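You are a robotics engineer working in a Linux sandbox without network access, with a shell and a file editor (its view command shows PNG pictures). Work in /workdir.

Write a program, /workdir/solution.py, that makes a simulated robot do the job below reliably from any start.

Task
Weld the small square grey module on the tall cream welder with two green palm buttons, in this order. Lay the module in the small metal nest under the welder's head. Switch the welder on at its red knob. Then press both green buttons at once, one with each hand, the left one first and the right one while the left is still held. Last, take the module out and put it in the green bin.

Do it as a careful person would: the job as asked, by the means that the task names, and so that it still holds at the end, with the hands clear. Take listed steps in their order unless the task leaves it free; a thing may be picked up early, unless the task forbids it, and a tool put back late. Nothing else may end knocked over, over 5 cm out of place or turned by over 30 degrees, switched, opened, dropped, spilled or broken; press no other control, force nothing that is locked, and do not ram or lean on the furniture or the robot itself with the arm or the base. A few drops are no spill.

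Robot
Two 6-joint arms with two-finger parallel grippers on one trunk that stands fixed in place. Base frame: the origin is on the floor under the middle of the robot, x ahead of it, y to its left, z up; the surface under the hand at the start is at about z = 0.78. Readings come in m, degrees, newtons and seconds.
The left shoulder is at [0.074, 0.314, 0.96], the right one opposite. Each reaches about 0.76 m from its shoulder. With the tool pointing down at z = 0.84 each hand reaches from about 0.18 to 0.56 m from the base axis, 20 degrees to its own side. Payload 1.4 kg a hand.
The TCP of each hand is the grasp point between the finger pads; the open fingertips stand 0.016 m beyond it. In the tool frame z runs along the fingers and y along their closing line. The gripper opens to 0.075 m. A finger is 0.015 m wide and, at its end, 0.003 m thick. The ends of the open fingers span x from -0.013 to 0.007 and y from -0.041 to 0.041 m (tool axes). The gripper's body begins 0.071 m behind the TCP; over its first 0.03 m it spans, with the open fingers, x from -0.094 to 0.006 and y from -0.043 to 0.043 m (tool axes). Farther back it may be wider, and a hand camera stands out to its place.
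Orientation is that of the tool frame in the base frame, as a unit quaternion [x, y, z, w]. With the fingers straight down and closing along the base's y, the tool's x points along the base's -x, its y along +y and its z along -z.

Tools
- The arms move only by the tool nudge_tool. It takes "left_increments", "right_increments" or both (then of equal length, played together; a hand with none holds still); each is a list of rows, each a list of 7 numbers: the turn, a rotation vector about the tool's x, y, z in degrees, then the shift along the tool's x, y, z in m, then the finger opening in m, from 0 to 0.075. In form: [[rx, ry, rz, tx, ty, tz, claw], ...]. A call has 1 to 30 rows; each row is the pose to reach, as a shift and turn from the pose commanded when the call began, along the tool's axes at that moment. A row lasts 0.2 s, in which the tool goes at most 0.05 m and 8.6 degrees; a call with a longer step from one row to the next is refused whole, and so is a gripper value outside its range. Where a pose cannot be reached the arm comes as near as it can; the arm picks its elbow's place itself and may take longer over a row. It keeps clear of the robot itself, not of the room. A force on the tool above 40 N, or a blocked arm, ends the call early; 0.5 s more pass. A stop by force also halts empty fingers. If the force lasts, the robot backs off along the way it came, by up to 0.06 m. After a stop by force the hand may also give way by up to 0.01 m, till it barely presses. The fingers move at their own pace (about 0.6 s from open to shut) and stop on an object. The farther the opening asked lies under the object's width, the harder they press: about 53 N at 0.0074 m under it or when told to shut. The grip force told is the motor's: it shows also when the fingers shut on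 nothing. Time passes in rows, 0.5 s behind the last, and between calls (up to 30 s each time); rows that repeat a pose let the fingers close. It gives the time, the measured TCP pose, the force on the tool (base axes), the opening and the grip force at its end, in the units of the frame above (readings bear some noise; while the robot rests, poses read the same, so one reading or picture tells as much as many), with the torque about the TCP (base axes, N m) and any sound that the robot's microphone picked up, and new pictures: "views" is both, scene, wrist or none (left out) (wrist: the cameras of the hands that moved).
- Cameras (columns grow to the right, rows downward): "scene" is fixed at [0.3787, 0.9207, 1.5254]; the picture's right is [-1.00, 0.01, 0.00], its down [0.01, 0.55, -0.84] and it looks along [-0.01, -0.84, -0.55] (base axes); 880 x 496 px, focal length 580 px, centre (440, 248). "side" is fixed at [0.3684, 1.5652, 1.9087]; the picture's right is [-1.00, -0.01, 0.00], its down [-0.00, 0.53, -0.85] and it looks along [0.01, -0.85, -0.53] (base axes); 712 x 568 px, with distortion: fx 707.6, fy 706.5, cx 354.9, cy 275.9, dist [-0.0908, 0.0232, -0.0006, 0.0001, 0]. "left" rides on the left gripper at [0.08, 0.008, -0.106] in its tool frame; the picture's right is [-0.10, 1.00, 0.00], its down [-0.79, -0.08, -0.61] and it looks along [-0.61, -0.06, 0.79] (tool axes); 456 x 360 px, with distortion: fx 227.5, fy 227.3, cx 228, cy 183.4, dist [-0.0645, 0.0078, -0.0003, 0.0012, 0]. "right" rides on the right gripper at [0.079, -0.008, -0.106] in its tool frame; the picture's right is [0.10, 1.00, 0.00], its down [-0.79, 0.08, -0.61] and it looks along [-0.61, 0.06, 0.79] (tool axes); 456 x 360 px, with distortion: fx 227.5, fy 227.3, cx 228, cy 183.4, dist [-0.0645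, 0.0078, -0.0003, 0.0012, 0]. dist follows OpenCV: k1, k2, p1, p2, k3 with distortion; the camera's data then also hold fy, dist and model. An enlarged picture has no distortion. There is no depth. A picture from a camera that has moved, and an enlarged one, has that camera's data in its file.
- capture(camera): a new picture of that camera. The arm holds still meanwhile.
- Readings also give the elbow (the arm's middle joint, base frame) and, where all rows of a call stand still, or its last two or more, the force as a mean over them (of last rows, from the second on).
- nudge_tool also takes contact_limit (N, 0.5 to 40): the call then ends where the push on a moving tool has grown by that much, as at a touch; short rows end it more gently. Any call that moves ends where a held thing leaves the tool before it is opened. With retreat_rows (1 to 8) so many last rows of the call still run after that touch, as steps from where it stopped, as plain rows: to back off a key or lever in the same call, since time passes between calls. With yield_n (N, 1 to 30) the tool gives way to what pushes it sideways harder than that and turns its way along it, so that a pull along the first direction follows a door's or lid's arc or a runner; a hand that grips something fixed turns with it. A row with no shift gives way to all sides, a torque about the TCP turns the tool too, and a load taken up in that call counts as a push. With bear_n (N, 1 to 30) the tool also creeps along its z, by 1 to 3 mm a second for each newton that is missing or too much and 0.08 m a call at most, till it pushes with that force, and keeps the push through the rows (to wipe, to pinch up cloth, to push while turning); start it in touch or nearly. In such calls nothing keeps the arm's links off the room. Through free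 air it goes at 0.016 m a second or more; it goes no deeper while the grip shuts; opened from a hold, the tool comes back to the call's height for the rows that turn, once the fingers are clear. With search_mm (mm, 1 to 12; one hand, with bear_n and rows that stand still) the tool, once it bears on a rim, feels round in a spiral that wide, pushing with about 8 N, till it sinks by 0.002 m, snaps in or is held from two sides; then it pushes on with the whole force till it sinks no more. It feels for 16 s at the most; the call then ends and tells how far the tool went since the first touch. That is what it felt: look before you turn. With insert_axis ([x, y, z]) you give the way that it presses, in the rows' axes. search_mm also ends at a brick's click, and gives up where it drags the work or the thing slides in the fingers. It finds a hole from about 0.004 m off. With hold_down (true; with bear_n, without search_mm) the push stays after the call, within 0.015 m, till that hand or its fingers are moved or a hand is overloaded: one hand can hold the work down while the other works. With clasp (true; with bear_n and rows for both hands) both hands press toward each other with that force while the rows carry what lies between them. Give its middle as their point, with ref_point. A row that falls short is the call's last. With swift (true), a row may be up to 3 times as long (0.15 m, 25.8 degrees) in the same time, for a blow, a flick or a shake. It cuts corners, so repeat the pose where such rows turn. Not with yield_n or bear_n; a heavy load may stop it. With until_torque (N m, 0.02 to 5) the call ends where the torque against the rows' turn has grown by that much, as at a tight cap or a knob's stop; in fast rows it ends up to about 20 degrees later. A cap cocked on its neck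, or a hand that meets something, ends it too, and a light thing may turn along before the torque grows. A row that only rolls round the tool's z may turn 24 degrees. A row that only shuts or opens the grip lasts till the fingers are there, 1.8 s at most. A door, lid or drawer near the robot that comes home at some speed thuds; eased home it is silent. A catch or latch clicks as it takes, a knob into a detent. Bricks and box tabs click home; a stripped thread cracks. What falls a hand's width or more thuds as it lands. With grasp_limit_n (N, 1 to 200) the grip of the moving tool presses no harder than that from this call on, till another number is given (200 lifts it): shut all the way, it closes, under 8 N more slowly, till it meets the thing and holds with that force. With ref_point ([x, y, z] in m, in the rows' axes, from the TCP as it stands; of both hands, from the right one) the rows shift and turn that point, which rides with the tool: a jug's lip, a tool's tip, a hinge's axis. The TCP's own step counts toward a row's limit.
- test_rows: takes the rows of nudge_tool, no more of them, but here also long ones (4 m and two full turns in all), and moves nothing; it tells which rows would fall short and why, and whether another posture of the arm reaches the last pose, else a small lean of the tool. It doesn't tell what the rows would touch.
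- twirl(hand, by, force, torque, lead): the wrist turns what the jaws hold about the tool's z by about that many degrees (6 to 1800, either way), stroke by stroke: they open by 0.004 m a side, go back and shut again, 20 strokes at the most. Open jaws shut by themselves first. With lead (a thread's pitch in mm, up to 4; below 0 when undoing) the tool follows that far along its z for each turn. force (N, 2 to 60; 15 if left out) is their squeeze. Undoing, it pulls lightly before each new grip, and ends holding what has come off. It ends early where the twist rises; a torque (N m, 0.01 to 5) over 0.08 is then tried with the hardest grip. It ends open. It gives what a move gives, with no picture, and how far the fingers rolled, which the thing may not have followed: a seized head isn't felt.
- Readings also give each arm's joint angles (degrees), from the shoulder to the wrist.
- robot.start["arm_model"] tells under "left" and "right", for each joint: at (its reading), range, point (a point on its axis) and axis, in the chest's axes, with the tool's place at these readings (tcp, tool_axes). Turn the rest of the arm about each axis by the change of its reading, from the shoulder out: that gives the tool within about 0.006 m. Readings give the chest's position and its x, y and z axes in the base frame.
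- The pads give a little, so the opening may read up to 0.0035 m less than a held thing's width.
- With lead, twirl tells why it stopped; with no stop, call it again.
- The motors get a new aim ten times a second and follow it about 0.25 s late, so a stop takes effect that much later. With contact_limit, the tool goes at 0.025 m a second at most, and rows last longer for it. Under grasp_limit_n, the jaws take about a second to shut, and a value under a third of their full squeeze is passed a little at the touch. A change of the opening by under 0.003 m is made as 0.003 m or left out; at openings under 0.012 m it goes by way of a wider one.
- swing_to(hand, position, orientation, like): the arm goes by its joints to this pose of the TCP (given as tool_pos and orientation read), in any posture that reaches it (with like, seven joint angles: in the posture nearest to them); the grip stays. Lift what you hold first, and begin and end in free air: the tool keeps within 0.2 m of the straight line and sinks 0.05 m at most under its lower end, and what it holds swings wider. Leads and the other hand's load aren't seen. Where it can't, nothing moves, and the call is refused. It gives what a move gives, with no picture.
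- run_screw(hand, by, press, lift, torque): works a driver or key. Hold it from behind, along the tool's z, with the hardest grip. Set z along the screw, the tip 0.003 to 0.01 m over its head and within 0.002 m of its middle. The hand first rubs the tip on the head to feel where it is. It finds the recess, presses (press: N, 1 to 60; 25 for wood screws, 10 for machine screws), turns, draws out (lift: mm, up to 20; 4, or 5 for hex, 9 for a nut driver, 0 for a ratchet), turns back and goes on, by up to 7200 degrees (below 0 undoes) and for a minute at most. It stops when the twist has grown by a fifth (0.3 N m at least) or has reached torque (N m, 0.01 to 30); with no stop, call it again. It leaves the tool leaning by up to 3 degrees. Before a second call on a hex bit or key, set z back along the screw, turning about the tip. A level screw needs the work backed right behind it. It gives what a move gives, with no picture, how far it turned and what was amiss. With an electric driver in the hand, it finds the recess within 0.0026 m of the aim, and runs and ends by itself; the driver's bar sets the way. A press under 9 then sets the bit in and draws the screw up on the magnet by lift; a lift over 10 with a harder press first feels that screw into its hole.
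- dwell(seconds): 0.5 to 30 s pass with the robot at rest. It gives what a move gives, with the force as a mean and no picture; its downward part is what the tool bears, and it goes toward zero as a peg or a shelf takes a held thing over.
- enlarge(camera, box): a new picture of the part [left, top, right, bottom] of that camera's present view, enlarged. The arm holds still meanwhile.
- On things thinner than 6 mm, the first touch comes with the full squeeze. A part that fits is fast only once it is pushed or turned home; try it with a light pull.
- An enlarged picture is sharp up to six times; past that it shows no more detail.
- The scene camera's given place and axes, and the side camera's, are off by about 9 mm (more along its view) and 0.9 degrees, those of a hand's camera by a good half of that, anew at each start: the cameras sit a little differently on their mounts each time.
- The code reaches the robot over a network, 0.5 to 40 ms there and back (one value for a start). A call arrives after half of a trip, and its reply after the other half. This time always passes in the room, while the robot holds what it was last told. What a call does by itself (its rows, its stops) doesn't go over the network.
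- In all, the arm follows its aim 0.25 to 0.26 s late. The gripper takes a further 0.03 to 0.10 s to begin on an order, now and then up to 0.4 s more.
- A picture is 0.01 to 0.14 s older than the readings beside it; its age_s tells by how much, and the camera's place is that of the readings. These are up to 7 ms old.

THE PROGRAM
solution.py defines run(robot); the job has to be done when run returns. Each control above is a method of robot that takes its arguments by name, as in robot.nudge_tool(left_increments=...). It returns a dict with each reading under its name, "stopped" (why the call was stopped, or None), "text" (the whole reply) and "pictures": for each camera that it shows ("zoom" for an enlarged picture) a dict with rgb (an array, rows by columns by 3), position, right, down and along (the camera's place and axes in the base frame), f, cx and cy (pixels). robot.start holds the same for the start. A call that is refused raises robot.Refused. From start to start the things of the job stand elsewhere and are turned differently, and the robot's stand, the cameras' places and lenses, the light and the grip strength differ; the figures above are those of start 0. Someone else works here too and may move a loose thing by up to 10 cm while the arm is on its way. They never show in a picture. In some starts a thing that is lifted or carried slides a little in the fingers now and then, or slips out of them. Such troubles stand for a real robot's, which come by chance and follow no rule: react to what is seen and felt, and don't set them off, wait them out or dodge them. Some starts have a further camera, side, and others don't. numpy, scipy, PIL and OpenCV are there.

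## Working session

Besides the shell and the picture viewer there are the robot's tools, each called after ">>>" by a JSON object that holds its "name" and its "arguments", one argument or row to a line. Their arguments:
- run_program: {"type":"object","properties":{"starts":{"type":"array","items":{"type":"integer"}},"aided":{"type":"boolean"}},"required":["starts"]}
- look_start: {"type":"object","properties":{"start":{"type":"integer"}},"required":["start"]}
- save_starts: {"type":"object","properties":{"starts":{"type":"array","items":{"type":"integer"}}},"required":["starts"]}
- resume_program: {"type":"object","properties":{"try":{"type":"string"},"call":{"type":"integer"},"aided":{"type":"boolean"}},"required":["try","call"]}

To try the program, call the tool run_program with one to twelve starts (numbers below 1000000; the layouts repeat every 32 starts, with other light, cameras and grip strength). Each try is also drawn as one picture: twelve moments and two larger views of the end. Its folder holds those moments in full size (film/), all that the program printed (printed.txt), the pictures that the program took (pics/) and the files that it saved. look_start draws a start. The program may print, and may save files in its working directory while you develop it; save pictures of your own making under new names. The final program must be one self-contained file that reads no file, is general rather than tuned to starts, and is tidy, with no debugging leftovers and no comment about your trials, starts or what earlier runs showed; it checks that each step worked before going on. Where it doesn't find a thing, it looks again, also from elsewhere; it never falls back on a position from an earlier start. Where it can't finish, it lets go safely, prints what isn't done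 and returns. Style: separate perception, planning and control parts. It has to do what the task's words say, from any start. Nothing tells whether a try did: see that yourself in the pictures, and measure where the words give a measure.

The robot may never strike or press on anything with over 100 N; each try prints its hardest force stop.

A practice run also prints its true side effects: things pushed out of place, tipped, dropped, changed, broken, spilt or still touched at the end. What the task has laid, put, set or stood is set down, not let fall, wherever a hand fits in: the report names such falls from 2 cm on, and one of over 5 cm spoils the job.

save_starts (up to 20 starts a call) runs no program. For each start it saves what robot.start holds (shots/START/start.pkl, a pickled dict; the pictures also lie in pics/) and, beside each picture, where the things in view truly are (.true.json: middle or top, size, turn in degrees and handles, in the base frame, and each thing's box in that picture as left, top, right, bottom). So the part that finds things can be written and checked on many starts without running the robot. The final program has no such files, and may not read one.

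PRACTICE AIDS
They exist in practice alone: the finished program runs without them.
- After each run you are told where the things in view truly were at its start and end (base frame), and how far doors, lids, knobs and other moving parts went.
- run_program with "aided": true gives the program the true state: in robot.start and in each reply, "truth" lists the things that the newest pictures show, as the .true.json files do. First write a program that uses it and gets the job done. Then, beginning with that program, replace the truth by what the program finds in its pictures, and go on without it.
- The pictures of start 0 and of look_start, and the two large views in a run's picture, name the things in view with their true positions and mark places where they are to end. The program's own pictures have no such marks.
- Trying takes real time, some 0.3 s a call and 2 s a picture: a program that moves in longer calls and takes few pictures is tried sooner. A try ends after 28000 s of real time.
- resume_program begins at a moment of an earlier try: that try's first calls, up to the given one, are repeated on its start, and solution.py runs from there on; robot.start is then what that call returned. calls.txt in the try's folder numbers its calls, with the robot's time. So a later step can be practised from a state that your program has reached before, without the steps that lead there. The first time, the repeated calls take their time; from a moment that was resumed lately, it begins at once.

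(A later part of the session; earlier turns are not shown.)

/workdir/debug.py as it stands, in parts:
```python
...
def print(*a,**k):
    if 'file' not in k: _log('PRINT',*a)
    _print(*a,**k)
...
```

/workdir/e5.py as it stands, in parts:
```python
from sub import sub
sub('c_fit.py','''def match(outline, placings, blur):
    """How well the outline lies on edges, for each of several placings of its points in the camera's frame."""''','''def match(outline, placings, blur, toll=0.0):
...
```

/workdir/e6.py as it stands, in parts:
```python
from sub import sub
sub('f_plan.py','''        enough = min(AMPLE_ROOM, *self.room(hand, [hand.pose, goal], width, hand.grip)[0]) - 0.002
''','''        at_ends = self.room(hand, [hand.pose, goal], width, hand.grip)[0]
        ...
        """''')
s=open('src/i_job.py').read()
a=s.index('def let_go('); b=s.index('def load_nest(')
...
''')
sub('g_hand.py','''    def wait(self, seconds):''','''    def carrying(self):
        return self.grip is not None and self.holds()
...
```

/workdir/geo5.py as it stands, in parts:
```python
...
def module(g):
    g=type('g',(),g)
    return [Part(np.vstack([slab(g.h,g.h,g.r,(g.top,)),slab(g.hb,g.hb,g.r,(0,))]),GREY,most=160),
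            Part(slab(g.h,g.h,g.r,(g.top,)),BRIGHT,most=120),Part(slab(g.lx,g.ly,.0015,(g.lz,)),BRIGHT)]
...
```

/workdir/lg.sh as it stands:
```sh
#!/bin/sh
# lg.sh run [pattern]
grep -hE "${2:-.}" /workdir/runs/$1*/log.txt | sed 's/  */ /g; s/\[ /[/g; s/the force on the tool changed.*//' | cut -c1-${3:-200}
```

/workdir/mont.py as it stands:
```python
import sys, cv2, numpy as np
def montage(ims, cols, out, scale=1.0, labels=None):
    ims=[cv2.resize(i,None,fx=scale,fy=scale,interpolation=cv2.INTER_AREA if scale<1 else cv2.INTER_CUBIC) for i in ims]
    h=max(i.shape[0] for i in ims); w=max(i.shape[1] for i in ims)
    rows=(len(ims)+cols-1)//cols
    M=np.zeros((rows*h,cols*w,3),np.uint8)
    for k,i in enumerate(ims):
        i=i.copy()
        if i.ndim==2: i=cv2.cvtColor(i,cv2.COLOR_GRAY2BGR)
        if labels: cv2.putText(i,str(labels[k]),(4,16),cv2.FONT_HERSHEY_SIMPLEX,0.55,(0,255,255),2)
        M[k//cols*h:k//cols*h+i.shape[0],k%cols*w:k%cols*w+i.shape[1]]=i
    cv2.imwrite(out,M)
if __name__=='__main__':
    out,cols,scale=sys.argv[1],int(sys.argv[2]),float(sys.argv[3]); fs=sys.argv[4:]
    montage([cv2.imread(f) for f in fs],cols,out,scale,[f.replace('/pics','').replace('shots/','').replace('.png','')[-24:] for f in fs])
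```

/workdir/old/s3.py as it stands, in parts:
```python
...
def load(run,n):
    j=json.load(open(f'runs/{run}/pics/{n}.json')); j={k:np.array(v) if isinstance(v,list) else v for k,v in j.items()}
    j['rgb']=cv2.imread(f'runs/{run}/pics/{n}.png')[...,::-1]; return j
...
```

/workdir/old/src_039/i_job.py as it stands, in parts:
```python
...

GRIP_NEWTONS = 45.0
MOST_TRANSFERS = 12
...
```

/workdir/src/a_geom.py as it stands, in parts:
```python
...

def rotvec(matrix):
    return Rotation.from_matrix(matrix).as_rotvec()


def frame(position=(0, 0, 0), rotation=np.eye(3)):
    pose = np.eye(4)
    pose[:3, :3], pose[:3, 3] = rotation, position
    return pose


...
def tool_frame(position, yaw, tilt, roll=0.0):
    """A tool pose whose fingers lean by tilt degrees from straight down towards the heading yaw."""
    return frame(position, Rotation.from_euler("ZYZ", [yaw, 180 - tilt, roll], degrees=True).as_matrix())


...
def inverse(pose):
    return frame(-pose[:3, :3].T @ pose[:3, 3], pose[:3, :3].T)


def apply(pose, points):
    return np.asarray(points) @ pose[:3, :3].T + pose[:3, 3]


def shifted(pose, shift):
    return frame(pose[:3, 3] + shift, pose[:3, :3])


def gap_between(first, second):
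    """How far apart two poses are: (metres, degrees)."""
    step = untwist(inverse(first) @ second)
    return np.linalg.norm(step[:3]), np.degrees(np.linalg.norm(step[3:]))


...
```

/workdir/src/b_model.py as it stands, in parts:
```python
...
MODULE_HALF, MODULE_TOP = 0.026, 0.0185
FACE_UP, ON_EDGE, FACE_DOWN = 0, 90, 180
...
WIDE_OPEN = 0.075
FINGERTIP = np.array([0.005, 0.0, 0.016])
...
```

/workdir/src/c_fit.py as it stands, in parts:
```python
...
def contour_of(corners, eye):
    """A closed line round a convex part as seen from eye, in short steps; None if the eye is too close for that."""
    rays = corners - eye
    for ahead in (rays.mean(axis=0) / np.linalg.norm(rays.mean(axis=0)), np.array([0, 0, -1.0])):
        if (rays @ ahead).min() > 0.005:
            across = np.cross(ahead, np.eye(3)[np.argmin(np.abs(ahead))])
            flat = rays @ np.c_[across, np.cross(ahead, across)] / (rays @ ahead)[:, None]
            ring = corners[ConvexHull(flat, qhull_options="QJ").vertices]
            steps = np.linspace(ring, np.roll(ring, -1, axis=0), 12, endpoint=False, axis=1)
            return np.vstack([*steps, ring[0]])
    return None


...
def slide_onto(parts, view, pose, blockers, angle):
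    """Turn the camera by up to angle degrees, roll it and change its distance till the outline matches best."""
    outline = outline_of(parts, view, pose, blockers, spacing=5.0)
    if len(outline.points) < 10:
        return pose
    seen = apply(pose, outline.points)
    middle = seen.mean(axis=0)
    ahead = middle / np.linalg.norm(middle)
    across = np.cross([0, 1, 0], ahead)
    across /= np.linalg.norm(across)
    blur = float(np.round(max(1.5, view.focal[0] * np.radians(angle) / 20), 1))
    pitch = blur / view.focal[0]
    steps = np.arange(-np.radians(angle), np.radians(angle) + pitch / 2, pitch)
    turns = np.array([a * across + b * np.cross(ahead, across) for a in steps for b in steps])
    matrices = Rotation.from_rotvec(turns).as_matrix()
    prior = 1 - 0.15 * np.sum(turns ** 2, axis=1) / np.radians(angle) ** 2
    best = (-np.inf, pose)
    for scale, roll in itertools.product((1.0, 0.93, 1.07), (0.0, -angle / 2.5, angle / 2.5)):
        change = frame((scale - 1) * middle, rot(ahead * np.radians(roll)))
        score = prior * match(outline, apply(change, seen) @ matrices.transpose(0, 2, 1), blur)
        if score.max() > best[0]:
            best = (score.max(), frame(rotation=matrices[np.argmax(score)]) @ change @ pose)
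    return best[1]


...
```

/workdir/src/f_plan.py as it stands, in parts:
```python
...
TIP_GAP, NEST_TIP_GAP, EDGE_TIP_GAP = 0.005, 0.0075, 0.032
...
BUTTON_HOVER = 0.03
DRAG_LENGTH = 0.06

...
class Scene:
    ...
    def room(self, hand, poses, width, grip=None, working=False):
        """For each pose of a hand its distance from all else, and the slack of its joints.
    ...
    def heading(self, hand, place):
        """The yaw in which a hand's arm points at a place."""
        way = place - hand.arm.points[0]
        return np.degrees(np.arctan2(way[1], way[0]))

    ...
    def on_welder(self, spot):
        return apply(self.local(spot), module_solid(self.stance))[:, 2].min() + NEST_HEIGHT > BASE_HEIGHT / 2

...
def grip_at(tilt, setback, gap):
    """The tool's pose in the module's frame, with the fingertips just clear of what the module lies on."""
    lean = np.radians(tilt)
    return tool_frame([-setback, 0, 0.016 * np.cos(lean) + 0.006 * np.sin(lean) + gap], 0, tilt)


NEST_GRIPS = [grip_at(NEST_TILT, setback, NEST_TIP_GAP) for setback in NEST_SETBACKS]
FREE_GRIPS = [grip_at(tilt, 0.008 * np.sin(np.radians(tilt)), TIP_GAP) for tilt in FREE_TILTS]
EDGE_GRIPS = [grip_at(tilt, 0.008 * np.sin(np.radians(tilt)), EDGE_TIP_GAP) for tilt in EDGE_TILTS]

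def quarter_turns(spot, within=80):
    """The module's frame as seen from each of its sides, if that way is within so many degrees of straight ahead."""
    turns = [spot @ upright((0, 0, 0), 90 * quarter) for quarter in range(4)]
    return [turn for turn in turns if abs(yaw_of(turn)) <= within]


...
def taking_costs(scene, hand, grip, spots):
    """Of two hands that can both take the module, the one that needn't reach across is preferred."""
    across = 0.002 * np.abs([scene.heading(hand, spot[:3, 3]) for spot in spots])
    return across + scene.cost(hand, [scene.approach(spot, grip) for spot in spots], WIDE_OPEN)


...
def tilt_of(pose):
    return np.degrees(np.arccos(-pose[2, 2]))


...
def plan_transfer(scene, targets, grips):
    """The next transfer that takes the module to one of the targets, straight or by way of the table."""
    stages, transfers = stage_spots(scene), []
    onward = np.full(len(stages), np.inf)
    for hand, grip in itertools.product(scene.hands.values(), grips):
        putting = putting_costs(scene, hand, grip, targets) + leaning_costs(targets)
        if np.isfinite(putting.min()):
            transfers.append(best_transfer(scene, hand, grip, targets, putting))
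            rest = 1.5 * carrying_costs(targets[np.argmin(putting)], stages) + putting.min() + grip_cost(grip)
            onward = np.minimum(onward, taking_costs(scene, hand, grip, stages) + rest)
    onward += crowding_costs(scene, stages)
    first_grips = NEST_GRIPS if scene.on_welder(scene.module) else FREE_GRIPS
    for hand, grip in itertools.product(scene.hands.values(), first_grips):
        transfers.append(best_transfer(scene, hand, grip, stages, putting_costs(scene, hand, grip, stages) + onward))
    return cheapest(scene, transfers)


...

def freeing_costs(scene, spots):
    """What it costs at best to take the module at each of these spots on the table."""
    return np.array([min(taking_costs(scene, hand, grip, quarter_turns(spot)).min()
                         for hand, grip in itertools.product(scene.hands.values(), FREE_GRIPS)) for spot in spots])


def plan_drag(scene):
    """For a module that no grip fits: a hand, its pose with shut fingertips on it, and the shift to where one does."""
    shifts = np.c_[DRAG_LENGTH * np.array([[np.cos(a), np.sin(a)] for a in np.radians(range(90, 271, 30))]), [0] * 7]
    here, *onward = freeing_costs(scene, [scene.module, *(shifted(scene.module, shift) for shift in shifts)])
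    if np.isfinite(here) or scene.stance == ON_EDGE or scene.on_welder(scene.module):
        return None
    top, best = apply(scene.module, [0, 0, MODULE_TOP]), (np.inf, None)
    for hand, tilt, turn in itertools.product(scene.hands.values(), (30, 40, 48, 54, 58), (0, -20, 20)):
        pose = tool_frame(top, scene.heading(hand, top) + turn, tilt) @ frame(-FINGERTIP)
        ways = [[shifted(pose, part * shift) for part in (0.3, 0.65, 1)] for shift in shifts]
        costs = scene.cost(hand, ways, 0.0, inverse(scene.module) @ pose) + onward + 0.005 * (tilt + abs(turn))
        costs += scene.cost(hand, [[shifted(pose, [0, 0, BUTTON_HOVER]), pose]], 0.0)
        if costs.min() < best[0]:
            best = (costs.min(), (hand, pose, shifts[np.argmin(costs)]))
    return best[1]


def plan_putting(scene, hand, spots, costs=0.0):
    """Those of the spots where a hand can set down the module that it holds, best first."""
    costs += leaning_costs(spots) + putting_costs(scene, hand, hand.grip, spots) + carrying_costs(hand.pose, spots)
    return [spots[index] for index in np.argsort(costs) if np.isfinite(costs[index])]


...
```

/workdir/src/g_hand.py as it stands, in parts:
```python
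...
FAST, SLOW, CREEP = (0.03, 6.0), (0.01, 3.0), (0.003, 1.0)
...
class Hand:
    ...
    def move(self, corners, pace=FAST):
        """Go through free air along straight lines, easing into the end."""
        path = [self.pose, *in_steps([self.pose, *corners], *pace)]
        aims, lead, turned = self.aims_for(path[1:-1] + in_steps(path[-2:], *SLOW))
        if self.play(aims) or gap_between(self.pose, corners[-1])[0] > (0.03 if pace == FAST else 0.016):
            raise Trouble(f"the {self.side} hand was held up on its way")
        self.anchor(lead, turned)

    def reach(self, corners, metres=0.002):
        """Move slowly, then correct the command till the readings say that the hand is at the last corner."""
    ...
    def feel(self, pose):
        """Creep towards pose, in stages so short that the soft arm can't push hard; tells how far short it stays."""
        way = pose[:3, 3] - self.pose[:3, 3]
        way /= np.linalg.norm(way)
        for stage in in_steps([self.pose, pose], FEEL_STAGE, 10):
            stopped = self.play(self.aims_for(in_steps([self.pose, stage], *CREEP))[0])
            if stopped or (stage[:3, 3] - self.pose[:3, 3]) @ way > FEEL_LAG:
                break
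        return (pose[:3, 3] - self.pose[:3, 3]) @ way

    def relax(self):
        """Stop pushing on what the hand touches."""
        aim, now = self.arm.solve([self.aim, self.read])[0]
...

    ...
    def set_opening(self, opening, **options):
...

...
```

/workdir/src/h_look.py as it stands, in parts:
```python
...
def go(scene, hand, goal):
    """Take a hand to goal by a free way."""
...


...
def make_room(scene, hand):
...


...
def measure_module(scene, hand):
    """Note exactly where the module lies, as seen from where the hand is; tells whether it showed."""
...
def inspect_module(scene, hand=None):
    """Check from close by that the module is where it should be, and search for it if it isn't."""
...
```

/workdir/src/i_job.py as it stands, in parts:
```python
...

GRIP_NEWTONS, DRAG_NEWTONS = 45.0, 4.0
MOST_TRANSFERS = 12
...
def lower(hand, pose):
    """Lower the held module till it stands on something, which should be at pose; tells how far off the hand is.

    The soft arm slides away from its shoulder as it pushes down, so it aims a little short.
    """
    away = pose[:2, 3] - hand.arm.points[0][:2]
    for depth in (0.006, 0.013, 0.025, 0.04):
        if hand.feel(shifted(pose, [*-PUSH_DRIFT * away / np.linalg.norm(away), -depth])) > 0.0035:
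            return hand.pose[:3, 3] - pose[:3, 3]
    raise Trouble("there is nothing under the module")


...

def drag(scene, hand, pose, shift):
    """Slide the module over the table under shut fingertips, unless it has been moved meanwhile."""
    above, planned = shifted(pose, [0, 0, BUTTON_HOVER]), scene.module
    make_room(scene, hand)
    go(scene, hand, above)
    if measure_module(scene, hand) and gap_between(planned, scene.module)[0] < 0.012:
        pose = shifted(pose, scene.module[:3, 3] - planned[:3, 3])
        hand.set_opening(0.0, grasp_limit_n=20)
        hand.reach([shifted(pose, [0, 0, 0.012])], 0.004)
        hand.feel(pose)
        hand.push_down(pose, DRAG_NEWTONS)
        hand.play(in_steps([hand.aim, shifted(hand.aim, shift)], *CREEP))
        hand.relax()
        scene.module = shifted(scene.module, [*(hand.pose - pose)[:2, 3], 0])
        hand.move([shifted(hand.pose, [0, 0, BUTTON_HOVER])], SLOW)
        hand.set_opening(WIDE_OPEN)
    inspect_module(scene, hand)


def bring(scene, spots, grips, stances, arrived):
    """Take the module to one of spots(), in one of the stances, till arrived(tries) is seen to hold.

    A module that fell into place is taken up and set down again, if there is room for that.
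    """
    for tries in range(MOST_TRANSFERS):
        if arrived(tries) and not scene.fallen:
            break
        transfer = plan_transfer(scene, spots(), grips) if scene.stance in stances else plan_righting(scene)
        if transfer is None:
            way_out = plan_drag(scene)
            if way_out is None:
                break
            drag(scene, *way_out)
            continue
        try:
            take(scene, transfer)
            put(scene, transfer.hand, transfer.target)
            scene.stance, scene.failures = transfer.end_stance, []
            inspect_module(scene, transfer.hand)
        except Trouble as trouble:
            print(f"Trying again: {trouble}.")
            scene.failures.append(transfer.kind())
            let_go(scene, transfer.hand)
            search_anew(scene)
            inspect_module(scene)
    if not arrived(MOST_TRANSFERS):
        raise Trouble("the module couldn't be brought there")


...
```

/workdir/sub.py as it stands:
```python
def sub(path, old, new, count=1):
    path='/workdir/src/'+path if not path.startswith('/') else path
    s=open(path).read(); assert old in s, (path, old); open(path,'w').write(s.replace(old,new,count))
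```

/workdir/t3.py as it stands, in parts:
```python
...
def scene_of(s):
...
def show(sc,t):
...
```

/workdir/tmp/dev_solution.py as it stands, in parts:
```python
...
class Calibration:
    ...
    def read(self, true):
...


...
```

>>> {"name": "run_program", "arguments": {
  "starts": [132,140,138],
  "aided": true
}}

```text
start 132: the program ran to its end; ended at 145 s after 116 calls; force stops 0; side effects: none; picture: runs/040_start132/film.png
truly, at the start (base frame, m): switch module middle [0.661, 0.187, 0.79], turned 49.0 degrees; ultrasonic welder nest top [0.69, 0.0, 0.825], turned -90.0 degrees; ultrasonic welder power switch middle [0.639, 0.0, 1.07], turned to -0.0 degrees (shut 0.0, open 90.0); ultrasonic welder left palm button middle [0.64, 0.115, 0.822], slid to -0.0 (shut 0.0, open 0.004); ultrasonic welder right palm button middle [0.64, -0.115, 0.822], slid to -0.0 (shut 0.0, open 0.004); parts bin middle [0.581, -0.275, 0.81], turned -105.0 degrees; insulating tape middle [0.655, 0.36, 0.789], turned 0.0 degrees; ultrasonic welder tool middle [0.69, 0.0, 0.91], slid to -0.0 (shut 0.0, open 0.012); ultrasonic welder ram middle [0.69, 0.0, 1.008], slid to -0.0 (shut 0.0, open 0.06)
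truly, at the end (base frame, m): switch module middle [0.689, 0.001, 0.835], turned 90.0 degrees; ultrasonic welder nest top [0.69, 0.0, 0.825], turned -90.0 degrees; ultrasonic welder power switch middle [0.639, 0.0, 1.07], turned to -0.0 degrees (shut 0.0, open 90.0); ultrasonic welder left palm button middle [0.64, 0.115, 0.822], slid to -0.0 (shut 0.0, open 0.004); ultrasonic welder right palm button middle [0.64, -0.115, 0.822], slid to -0.0 (shut 0.0, open 0.004); parts bin middle [0.581, -0.275, 0.81], turned -105.0 degrees; insulating tape middle [0.655, 0.36, 0.789], turned 0.0 degrees
truly, parts that move: ultrasonic welder power switch turns from 0 (shut) to 90 (open) degrees: -0 at the start, -0 to -0 on the way, -0 at the end; ultrasonic welder left palm button slides from 0 (shut) to 4 (open) mm: -0 at the start, -0 to -0 on the way, -0 at the end; ultrasonic welder right palm button slides from 0 (shut) to 4 (open) mm: -0 at the start, -0 to -0 on the way, -0 at the end; ultrasonic welder tool slides from 0 (shut) to 12 (open) mm: -0 at the start, -0 to -0 on the way, -0 at the end; ultrasonic welder ram slides from 0 (shut) to 60 (open) mm: -0 at the start, -0 to -0 on the way, -0 at the end
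Done: lay the module in the nest.

start 140: the program ran to its end; ended at 149 s after 115 calls; force stops 0; side effects: none; picture: runs/040_start140/film.png
truly, at the start (base frame, m): switch module middle [0.67, 0.217, 0.79], turned -4.0 degrees; ultrasonic welder nest top [0.69, 0.0, 0.825], turned -90.0 degrees; ultrasonic welder power switch middle [0.639, 0.0, 1.07], turned to -0.0 degrees (shut 0.0, open 90.0); ultrasonic welder left palm button middle [0.64, 0.115, 0.822], slid to -0.0 (shut 0.0, open 0.004); ultrasonic welder right palm button middle [0.64, -0.115, 0.822], slid to -0.0 (shut 0.0, open 0.004); parts bin middle [0.683, -0.312, 0.81], turned 161.0 degrees; insulating tape middle [0.713, 0.36, 0.789], turned 0.0 degrees; ultrasonic welder tool middle [0.69, 0.0, 0.91], slid to -0.0 (shut 0.0, open 0.012); ultrasonic welder ram middle [0.69, 0.0, 1.008], slid to -0.0 (shut 0.0, open 0.06)
truly, at the end (base frame, m): switch module middle [0.689, -0.002, 0.835], turned 0.0 degrees; ultrasonic welder nest top [0.69, 0.0, 0.825], turned -90.0 degrees; ultrasonic welder power switch middle [0.639, 0.0, 1.07], turned to -0.0 degrees (shut 0.0, open 90.0); ultrasonic welder left palm button middle [0.64, 0.115, 0.822], slid to -0.0 (shut 0.0, open 0.004); ultrasonic welder right palm button middle [0.64, -0.115, 0.822], slid to -0.0 (shut 0.0, open 0.004); parts bin middle [0.683, -0.312, 0.81], turned 161.0 degrees
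truly, parts that move: ultrasonic welder power switch turns from 0 (shut) to 90 (open) degrees: -0 at the start, -0 to -0 on the way, -0 at the end; ultrasonic welder left palm button slides from 0 (shut) to 4 (open) mm: -0 at the start, -0 to -0 on the way, -0 at the end; ultrasonic welder right palm button slides from 0 (shut) to 4 (open) mm: -0 at the start, -0 to -0 on the way, -0 at the end; ultrasonic welder tool slides from 0 (shut) to 12 (open) mm: -0 at the start, -0 to -0 on the way, -0 at the end; ultrasonic welder ram slides from 0 (shut) to 60 (open) mm: -0 at the start, -0 to -0 on the way, -0 at the end
Done: lay the module in the nest.

start 138: the program ran to its end; ended at 172 s after 133 calls; force stops 0; side effects: none; picture: runs/040_start138/film.png
truly, at the start (base frame, m): switch module middle [0.693, 0.307, 0.79], turned -179.0 degrees; ultrasonic welder nest top [0.69, 0.0, 0.825], turned -90.0 degrees; ultrasonic welder power switch middle [0.639, 0.0, 1.07], turned to -0.0 degrees (shut 0.0, open 90.0); ultrasonic welder left palm button middle [0.64, 0.115, 0.822], slid to -0.0 (shut 0.0, open 0.004); ultrasonic welder right palm button middle [0.64, -0.115, 0.822], slid to -0.0 (shut 0.0, open 0.004); parts bin middle [0.606, -0.244, 0.81], turned -37.0 degrees; insulating tape middle [0.59, 0.431, 0.789], turned 0.0 degrees; ultrasonic welder tool middle [0.69, 0.0, 0.91], slid to -0.0 (shut 0.0, open 0.012); ultrasonic welder ram middle [0.69, 0.0, 1.008], slid to -0.0 (shut 0.0, open 0.06)
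truly, at the end (base frame, m): switch module middle [0.687, 0.0, 0.835], turned 179.0 degrees; ultrasonic welder nest top [0.69, 0.0, 0.825], turned -90.0 degrees; ultrasonic welder power switch middle [0.639, 0.0, 1.07], turned to -0.0 degrees (shut 0.0, open 90.0); ultrasonic welder left palm button middle [0.64, 0.115, 0.822], slid to -0.0 (shut 0.0, open 0.004); ultrasonic welder right palm button middle [0.64, -0.115, 0.822], slid to -0.0 (shut 0.0, open 0.004); parts bin middle [0.606, -0.244, 0.81], turned -37.0 degrees; insulating tape middle [0.59, 0.431, 0.789], turned 0.0 degrees
truly, parts that move: ultrasonic welder power switch turns from 0 (shut) to 90 (open) degrees: -0 at the start, -0 to -0 on the way, -0 at the end; ultrasonic welder left palm button slides from 0 (shut) to 4 (open) mm: -0 at the start, -0 to -0 on the way, -0 at the end; ultrasonic welder right palm button slides from 0 (shut) to 4 (open) mm: -0 at the start, -0 to -0 on the way, -0 at the end; ultrasonic welder tool slides from 0 (shut) to 12 (open) mm: -0 at the start, -0 to -0 on the way, -0 at the end; ultrasonic welder ram slides from 0 (shut) to 60 (open) mm: -0 at the start, -0 to -0 on the way, -0 at the end
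Done: lay the module in the nest.
```

```bash
cd /workdir; for s in 132 140 138; do ./lg.sh 040_start$s . 150 | sed -n '/DRAG /,/DRAGGED/p' | grep -v 'fit_welder'; echo; done
```

```text
[36 44] DRAG left 40.00000000000001 -9.926569558383115 [-52. 30. 0.] TRUE [-29. 187. -45.] yaw -41 tilt 0
[37 48] go<drag left read+ [46.9 -2.6 -27.4] miss [-0.9 1.4 2.2]
[40 49] f15 fit_face_up sup 0.95 n 584 at [-28.1 186. -44.5] -41.1 tilt 0.5 err [0.9 -1. 0.5] -0.1 true [-29. 187. -45.] -41.0 tilt 0
[41 54] opening left 0.0 -> 0.0
[42 54] reach<drag left read+ [3.4 -3.7 -15.7] miss [0.4 -0.7 3.7]
[44 56] feel left short 1.1 miss [0.7 -0.2 1.1] rot [-0. -0.2 -0.1] TRUE [-29. 187. -45.] yaw -41 tilt 0
[46 59] push left [0. -0.6 -0.2] [-3.7, 1.6, 6.7] {'left palm button': -0.0, 'right palm button': -0.0, 'tool': -0.0, 'ram': -0.0}
[49 66] drag<drag left read+ [0.4 0.7 24.2] miss [0.4 0.7 -5.8]
[50 68] opening left 0.075 -> 0.0747
[51 69] visit<inspect_module left read+ [-48.1 1.8 36.3] miss [-0.2 -0.7 -2.2]
[54 70] f17 fit_face_up sup 0.87 n 489 at [-41.7 191.3 -45.1] -41.2 tilt 0.9 err [0.3 -0.7 -0.1] -0.2 true [-42. 192. -45.] -41.0 tilt 0
[55 70] DRAGGED TRUE [-42. 192. -45.] yaw -41 tilt 0

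[38 54] DRAG left 40.000000000000014 -8.754457016780652 [-30. 52. 0.] TRUE [-20. 217. -45.] yaw -4 tilt 0
[39 57] go<drag left read+ [46.9 -1.1 -31.4] miss [-1. -0.4 0.7]
[42 58] f16 fit_face_up sup 0.91 n 546 at [-19.5 217.9 -43.3] -4.5 tilt 0.4 err [0.5 0.9 1.7] -0.5 true [-20. 217. -45.] -4.0 tilt 0
[43 63] opening left 0.0 -> 0.0
[44 64] reach<drag left read+ [1.5 3.4 -12.3] miss [0.2 -0.6 1.8]
[46 66] feel left short 1.5 miss [0.9 1.5 1.5] rot [-0.1 -0.3 -0. ] TRUE [-20. 217. -45.] yaw -4 tilt 0
[48 69] push left [0.1 0.6 -0.5] [-6.7, 1.1, 6.3] {'left palm button': -0.0, 'right palm button': -0.0, 'tool': -0.0, 'ram': -0.0}
[51 76] drag<drag left read+ [-0.6 0.8 24.6] miss [-0.5 0.9 -5.4]
[52 77] opening left 0.075 -> 0.075
[53 79] visit<inspect_module left read+ [-51.5 -3.7 31. ] miss [-0.8 -1.1 -1.1]
[56 80] f18 fit_face_up sup 0.76 n 491 at [-23.7 228.3 -44.1] -4.4 tilt 0.5 err [2.3 0.3 0.9] -0.4 true [-26. 228. -45.] -4.0 tilt 0
[57 80] DRAGGED TRUE [-26. 228. -45.] yaw -4 tilt 0

[36 44] DRAG left 40.00000000000002 0.055205850828482825 [-60. 0. 0.] TRUE [3. 307. -45.] yaw 1 tilt 0
[37 48] go<drag left read+ [46.4 1.1 -33.7] miss [-1.3 -1.4 -2.1]
[40 49] f15 fit_face_up sup 0.90 n 527 at [3.6 309.4 -43.3] 0.2 tilt 0.3 err [0.6 2.4 1.7] -0.8 true [3. 307. -45.] 1.0 tilt 0
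[41 54] opening left 0.0 -> 0.0003
[42 55] reach<drag left read+ [2.3 0.8 -6.5] miss [1.2 0.1 3. ]
[44 57] feel left short 2.0 miss [1.7 0.2 1.8] rot [-0.1 -0.2 0.2] TRUE [3. 307. -45.] yaw 1 tilt 0
[46 60] push left [1.4 0.7 -0.5] [-3.2, -0.9, 5.2] {'left palm button': -0.0, 'right palm button': -0.0, 'tool': -0.0, 'ram': -0.0}
[49 67] drag<drag left read+ [0.7 0.2 28.6] miss [0.7 0.2 -1.2]
[50 68] opening left 0.075 -> 0.0749
[51 70] visit<inspect_module left read+ [-48.9 -0.2 45.7] miss [0.3 -0.1 -4.5]
[54 71] f17 fit_face_up sup 0.29 n 476 at [-45. 306.6 -49.6] 2.9 tilt 1.4 err [-41. -0.4 -4.6] 1.9 true [-4. 307. -45.] 1.0 tilt 0
[55 74] visit<inspect_module left read+ [-26. 65.1 23.8] miss [-0.8 -0.3 1.9]
[58 75] f20 fit_face_up sup 0.23 n 456 at [-52.5 308.7 -45.3] -2.7 tilt 0.6 err [-48.5 1.7 -0.3] -3.7 true [-4. 307. -45.] 1.0 tilt 0
[59 77] visit<survey_at left read+ [-30. -64.6 71.9] miss [0.5 2.2 -1.4]
[61 78] f22 fit_face_up sup 0.89 n 87 at [-2.5 306.5 -43.8] 1.1 tilt 0.2 err [1.5 -0.5 1.2] 0.1 true [-4. 307. -45.] 1.0 tilt 0
[61 78] f23 fit_face_up sup 0.00 n 0 at [148. -62. -15.] 0.0 tilt 0.0 err [152. -369. 30.] -1.0 true [-4. 307. -45.] 1.0 tilt 0
[62 82] go<rest left read+ [-224.1 94.9 32.3] miss [0.3 -1. 2. ]
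[63 85] visit<survey_at right read+ [204.8 139.4 -31. ] miss [1.8 -0.1 -0.7]
[65 86] f25 fit_bin sup 0.70 n 255 at [-70.4 -240.6 -54. ] -38.0 tilt 2.0 err [13.6 3.4 -9. ] -1.0 true [-84. -244. -45.] -37.0 tilt 0
[66 90] visit<survey_at right read+ [70.4 -1.1 -0.2] miss [-0.7 -0.2 0.4]
[68 91] f27 fit_bin sup 0.73 n 239 at [-68.8 -245.3 -55. ] -36.9 tilt 0.5 err [15.2 -1.3 -10. ] 0.1 true [-84. -244. -45.] -37.0 tilt 0
[69 96] go<rest right read+ [-275.6 -137.7 30.2] miss [-0.1 0.9 1.2]
[70 100] visit<inspect_module left read+ [336. -98.8 -124. ] miss [0. 0.5 0.6]
[73 101] f29 fit_face_up sup 0.98 n 493 at [-2. 306.2 -44.1] 0.5 tilt 0.2 err [2. -0.8 0.9] -0.5 true [-4. 307. -45.] 1.0 tilt 0
[74 101] DRAGGED TRUE [-4. 307. -45.] yaw 1 tilt 0
```

```bash
cd /workdir; cat > t52.py <<'E'
from dev import *
np.set_printoptions(precision=1)
for s in sys.argv[1:]:
  m,P,A=pickle.load(open(glob.glob(f'runs/{s}*/moves.pkl')[0],'rb'))
  for p in P:
    if 'drag' in p['who'][:4] and 'go' not in p['who'] and 'set_opening' not in p['who'] and 'inspect_module' not in p['who']: print(round(p['t'],1),p['who'][0],'read',p['read'][:3,3]*1e3,'cmd-read',(p['real'][:3,3]-p['read'][:3,3])*1e3,p['force'],p['stopped'])
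  print()
E
python3 t52.py 040_start132 040_start138 | sed 's/  */ /g'; ./lg.sh 040_start138 'f24|f26' 150
```

```text
54.5 move read [659. 188.2 825.4] cmd-read [ -2. -1.4 -11.4] [0.7, 0.9, 1.2] False
56.3 feel read [659.3 188.7 810.9] cmd-read [ -2.6 -0.5 -10.6] [-4.9, 0.3, 2.9] False
59.3 push_down read [658.6 188.3 809.6] cmd-read [-21.5 3.6 -37.9] [-3.7, 1.6, 6.7] False
63.8 drag read [625. 208.5 810.1] cmd-read [-39.9 13.4 -38.3] [1.9, -1.3, 4.2] False
64.8 relax read [625.3 207.8 809.6] cmd-read [-1. 2.2 -3.9] [-9.1, 0.9, 2.2] False
66.1 move read [625.7 208.5 833.8] cmd-read [ 2.6 0.8 11.2] [0.6, -0.1, -2.1] False

55.2 move read [689.6 309.8 834.7] cmd-read [ 0.6 1.8 -1.4] [1.3, -0.2, 0.2] False
56.9 feel read [690.1 309.9 821.5] cmd-read [ -2.7 1.6 -11.1] [0.6, 0.0, 1.8] False
60.1 push_down read [689.8 310.4 819.2] cmd-read [-23.5 0.8 -40.5] [-3.2, -0.9, 5.2] False
64.7 drag read [625.6 310. 799.8] cmd-read [-19.3 1.2 -21. ] [6.4, 0.6, 2.5] False
65.4 relax read [626. 310. 800.7] cmd-read [-0.9 1.5 -4.7] [-5.4, -1.3, -0.5] False
66.7 move read [626.7 310.2 829.3] cmd-read [2.6 1.4 7. ] [3.1, -0.7, -0.9] False

[65 86] f24 fit_welder sup 0.69 n 203 [-2.5 -1. -4.4 -0.4 0.4 0. ]
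[68 91] f26 fit_welder sup 0.70 n 230 [1.8 -3.2 -0.6 -0.1 0. -0.4]
```

```bash
cd /workdir; cat > /tmp/e.py <<'E'
import sys,re; sys.path.insert(0,'/workdir')
from sub import sub
s=open('/workdir/src/f_plan.py').read()
a=s.index('def freeing_costs'); b=s.index('def plan_putting')
s=s[:a]+'''def least_taking_cost(scene, spot):
    return min(taking_costs(scene, hand, grip, quarter_turns(spot)).min()
               for hand, grip in itertools.product(scene.hands.values(), FREE_GRIPS + FAR_GRIPS))


def plan_push(scene):
    """For a module that no grip fits: a hand, its pose with shut fingertips behind it, and the shift that frees it."""
    if scene.stance == ON_EDGE or scene.on_welder(scene.module) or np.isfinite(least_taking_cost(scene, scene.module)):
        return None
    best = (np.inf, None)
    for side, length in itertools.product(quarter_turns(scene.module, 180), (0.03, 0.06)):
        tip, shift = apply(side, [-MODULE_HALF - PUSH_GAP, 0, 0.01]), length * side[:3, 0]
        onward = least_taking_cost(scene, shifted(side, shift))
        for hand, tilt in itertools.product(scene.hands.values(), (20, 30, 40, 48, 54)):
            pose = tool_frame(tip, scene.heading(hand, tip), tilt) @ frame(-FINGERTIP)
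            way = [shifted(pose, part * shift) for part in (0.3, 0.65, 1)]
            cost = onward + 0.005 * tilt + scene.cost(hand, [[shifted(pose, [0, 0, PUSH_HOVER]), pose]], 0.0)[0]
            cost += scene.cost(hand, [way], 0.0, inverse(scene.module) @ pose)[0]
            if cost < best[0]:
                best = (cost, (hand, pose, shift * (1 + PUSH_GAP / length)))
    return best[1]


'''+s[b:]
open('/workdir/src/f_plan.py','w').write(s)
sub('f_plan.py','DRAG_LENGTH = 0.06','PUSH_GAP, PUSH_HOVER = 0.01, 0.045')
sub('f_plan.py','''EDGE_GRIPS =''','''FAR_GRIPS = [grip_at(tilt, 0.024, TIP_GAP) for tilt in (44.0, 52.0)]
EDGE_GRIPS =''')
sub('f_plan.py','''scene.module) else FREE_GRIPS
''','''scene.module) else FREE_GRIPS + FAR_GRIPS
''')
s=open('/workdir/src/i_job.py').read()
a=s.index('def drag('); b=s.index('def bring(')
s=s[:a]+'''def push_free(scene, hand, pose, shift):
    """Slide the module over the table with shut fingertips, unless it has been moved meanwhile."""
    planned = scene.module
    make_room(scene, hand)
    go(scene, hand, shifted(pose, [0, 0, PUSH_HOVER]))
    if measure_module(scene, hand) and gap_between(planned, scene.module)[0] < 0.012:
        pose = shifted(pose, scene.module[:3, 3] - planned[:3, 3])
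        hand.set_opening(0.0, grasp_limit_n=20)
        hand.reach([shifted(pose, [0, 0, 0.018])])
        if hand.feel(pose) < 0.007:
            scene.module = shifted(scene.module, shift - (hand.feel(shifted(pose, shift)) + PUSH_GAP) * unit(shift))
        hand.relax()
        hand.move([shifted(hand.pose, [0, 0, PUSH_HOVER] - PUSH_GAP * unit(shift))], SLOW)
        hand.set_opening(WIDE_OPEN)
    inspect_module(scene, hand)


'''+s[b:]
open('/workdir/src/i_job.py','w').write(s)
sub('i_job.py','GRIP_NEWTONS, DRAG_NEWTONS = 45.0, 4.0','GRIP_NEWTONS = 45.0')
sub('i_job.py','plan_drag(scene)','plan_push(scene)')
sub('i_job.py','drag(scene, *way_out)','push_free(scene, *way_out)')
sub('a_geom.py','''def rotvec(''','''def normed(vector):
    return vector / np.linalg.norm(vector)


def rotvec(''')
s=open('/workdir/src/i_job.py').read().replace('unit(shift)','normed(shift)'); open('/workdir/src/i_job.py','w').write(s)
sub('i_job.py','''    away = pose[:2, 3] - hand.arm.points[0][:2]
''','''    away = normed(pose[:2, 3] - hand.arm.points[0][:2])
''')
sub('i_job.py','PUSH_DRIFT * away / np.linalg.norm(away)','PUSH_DRIFT * away')
sub('g_hand.py','''        way = pose[:3, 3] - self.pose[:3, 3]
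        way /= np.linalg.norm(way)
''','''        way = normed(pose[:3, 3] - self.pose[:3, 3])
''')
sub('c_fit.py','''    ahead = middle / np.linalg.norm(middle)
    across = np.cross([0, 1, 0], ahead)
    across /= np.linalg.norm(across)
''','''    ahead = normed(middle)
    across = normed(np.cross([0, 1, 0], ahead))
''')
sub('c_fit.py','(rays.mean(axis=0) / np.linalg.norm(rays.mean(axis=0)), np','(normed(rays.mean(axis=0)), np')
E
python3 /tmp/e.py; cat > t56.py <<'E'
from t3 import *
from multiprocessing import Pool
def work(r):
    s,p,txt=r; sc=scene_of(s); sc.module=p; t0=time.time(); txt=txt.split(' far')[0]
    t=plan_transfer(sc,[sc.welder],NEST_GRIPS)
    if t is not None: return txt+' '+show(sc,t)
    d=plan_push(sc)
    if d is None: return txt+' NONE'
    h,pose,shift=d
    return txt+f' PUSH {h.side} tilt {tilt_of(pose):.0f} shift {np.round(shift[:2]*1e3)} room {sc.room(h,[pose],0.0,None,True)[0][0]*1e3:.0f} {time.time()-t0:.1f}s'
if __name__=='__main__':
    print('\n'.join(Pool(2).map(work,pickle.load(open('tmp/hard.pkl','rb')))))
E
python3 t56.py
```

```text
0 abs(0.630,0.291) rel(0.040,0.191) yaw 5 NONE
0 abs(0.635,0.284) rel(0.045,0.184) yaw 5 NONE
4 abs(0.731,0.226) rel(0.041,0.226) yaw -43 NONE
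4 abs(0.753,0.212) rel(0.063,0.212) yaw -40 NONE
4 abs(0.723,0.217) rel(0.033,0.217) yaw -41 l52 y-41->(-0.13,0.08,-0) c6.5 d7/24
4 abs(0.724,0.241) rel(0.034,0.241) yaw -41 l52 y-41->(-0.13,0.08,-0) c7.9 d3/24
8 abs(0.669,0.286) rel(0.029,0.186) yaw 17 NONE
9 abs(0.715,0.257) rel(0.025,0.207) yaw 38 PUSH left tilt 48 shift [-43.  55.] room 17 4.2s
9 abs(0.762,0.307) rel(0.072,0.257) yaw -44 NONE
9 abs(0.742,0.240) rel(0.052,0.190) yaw 40 NONE
9 abs(0.724,0.323) rel(0.034,0.273) yaw 44 NONE
9 abs(0.724,0.264) rel(0.034,0.214) yaw 41 NONE
9 abs(0.713,0.242) rel(0.023,0.192) yaw 29 PUSH left tilt 48 shift [-33.  61.] room 6 4.3s
9 abs(0.758,0.301) rel(0.068,0.251) yaw 36 NONE
9 abs(0.727,0.296) rel(0.037,0.246) yaw -45 NONE
9 abs(0.729,0.317) rel(0.039,0.267) yaw 37 NONE
10 abs(0.781,0.283) rel(0.091,0.283) yaw -2 NONE
10 abs(0.754,0.380) rel(0.064,0.380) yaw -4 l52 y-4->(-0.13,0.12,-0) c8.1 d3/24
12 abs(0.759,0.255) rel(0.069,0.255) yaw -1 l52 y-1->(-0.13,0.08,-0) c6.2 d9/24
12 abs(0.766,0.229) rel(0.076,0.229) yaw -11 l52 y-11->(-0.13,0.08,-0) c6.5 d9/24
12 abs(0.739,0.191) rel(0.049,0.191) yaw 2 NONE
12 abs(0.764,0.238) rel(0.074,0.238) yaw -12 l52 y-12->(-0.13,0.08,-0) c6.3 d9/24
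18 abs(0.766,0.334) rel(0.076,0.284) yaw 9 l52 y9->(-0.13,0.08,-0) c6.3 d9/24
29 abs(0.730,0.240) rel(0.040,0.190) yaw -23 l52 y-23->(-0.13,0.08,-0) c6.1 d9/24
```

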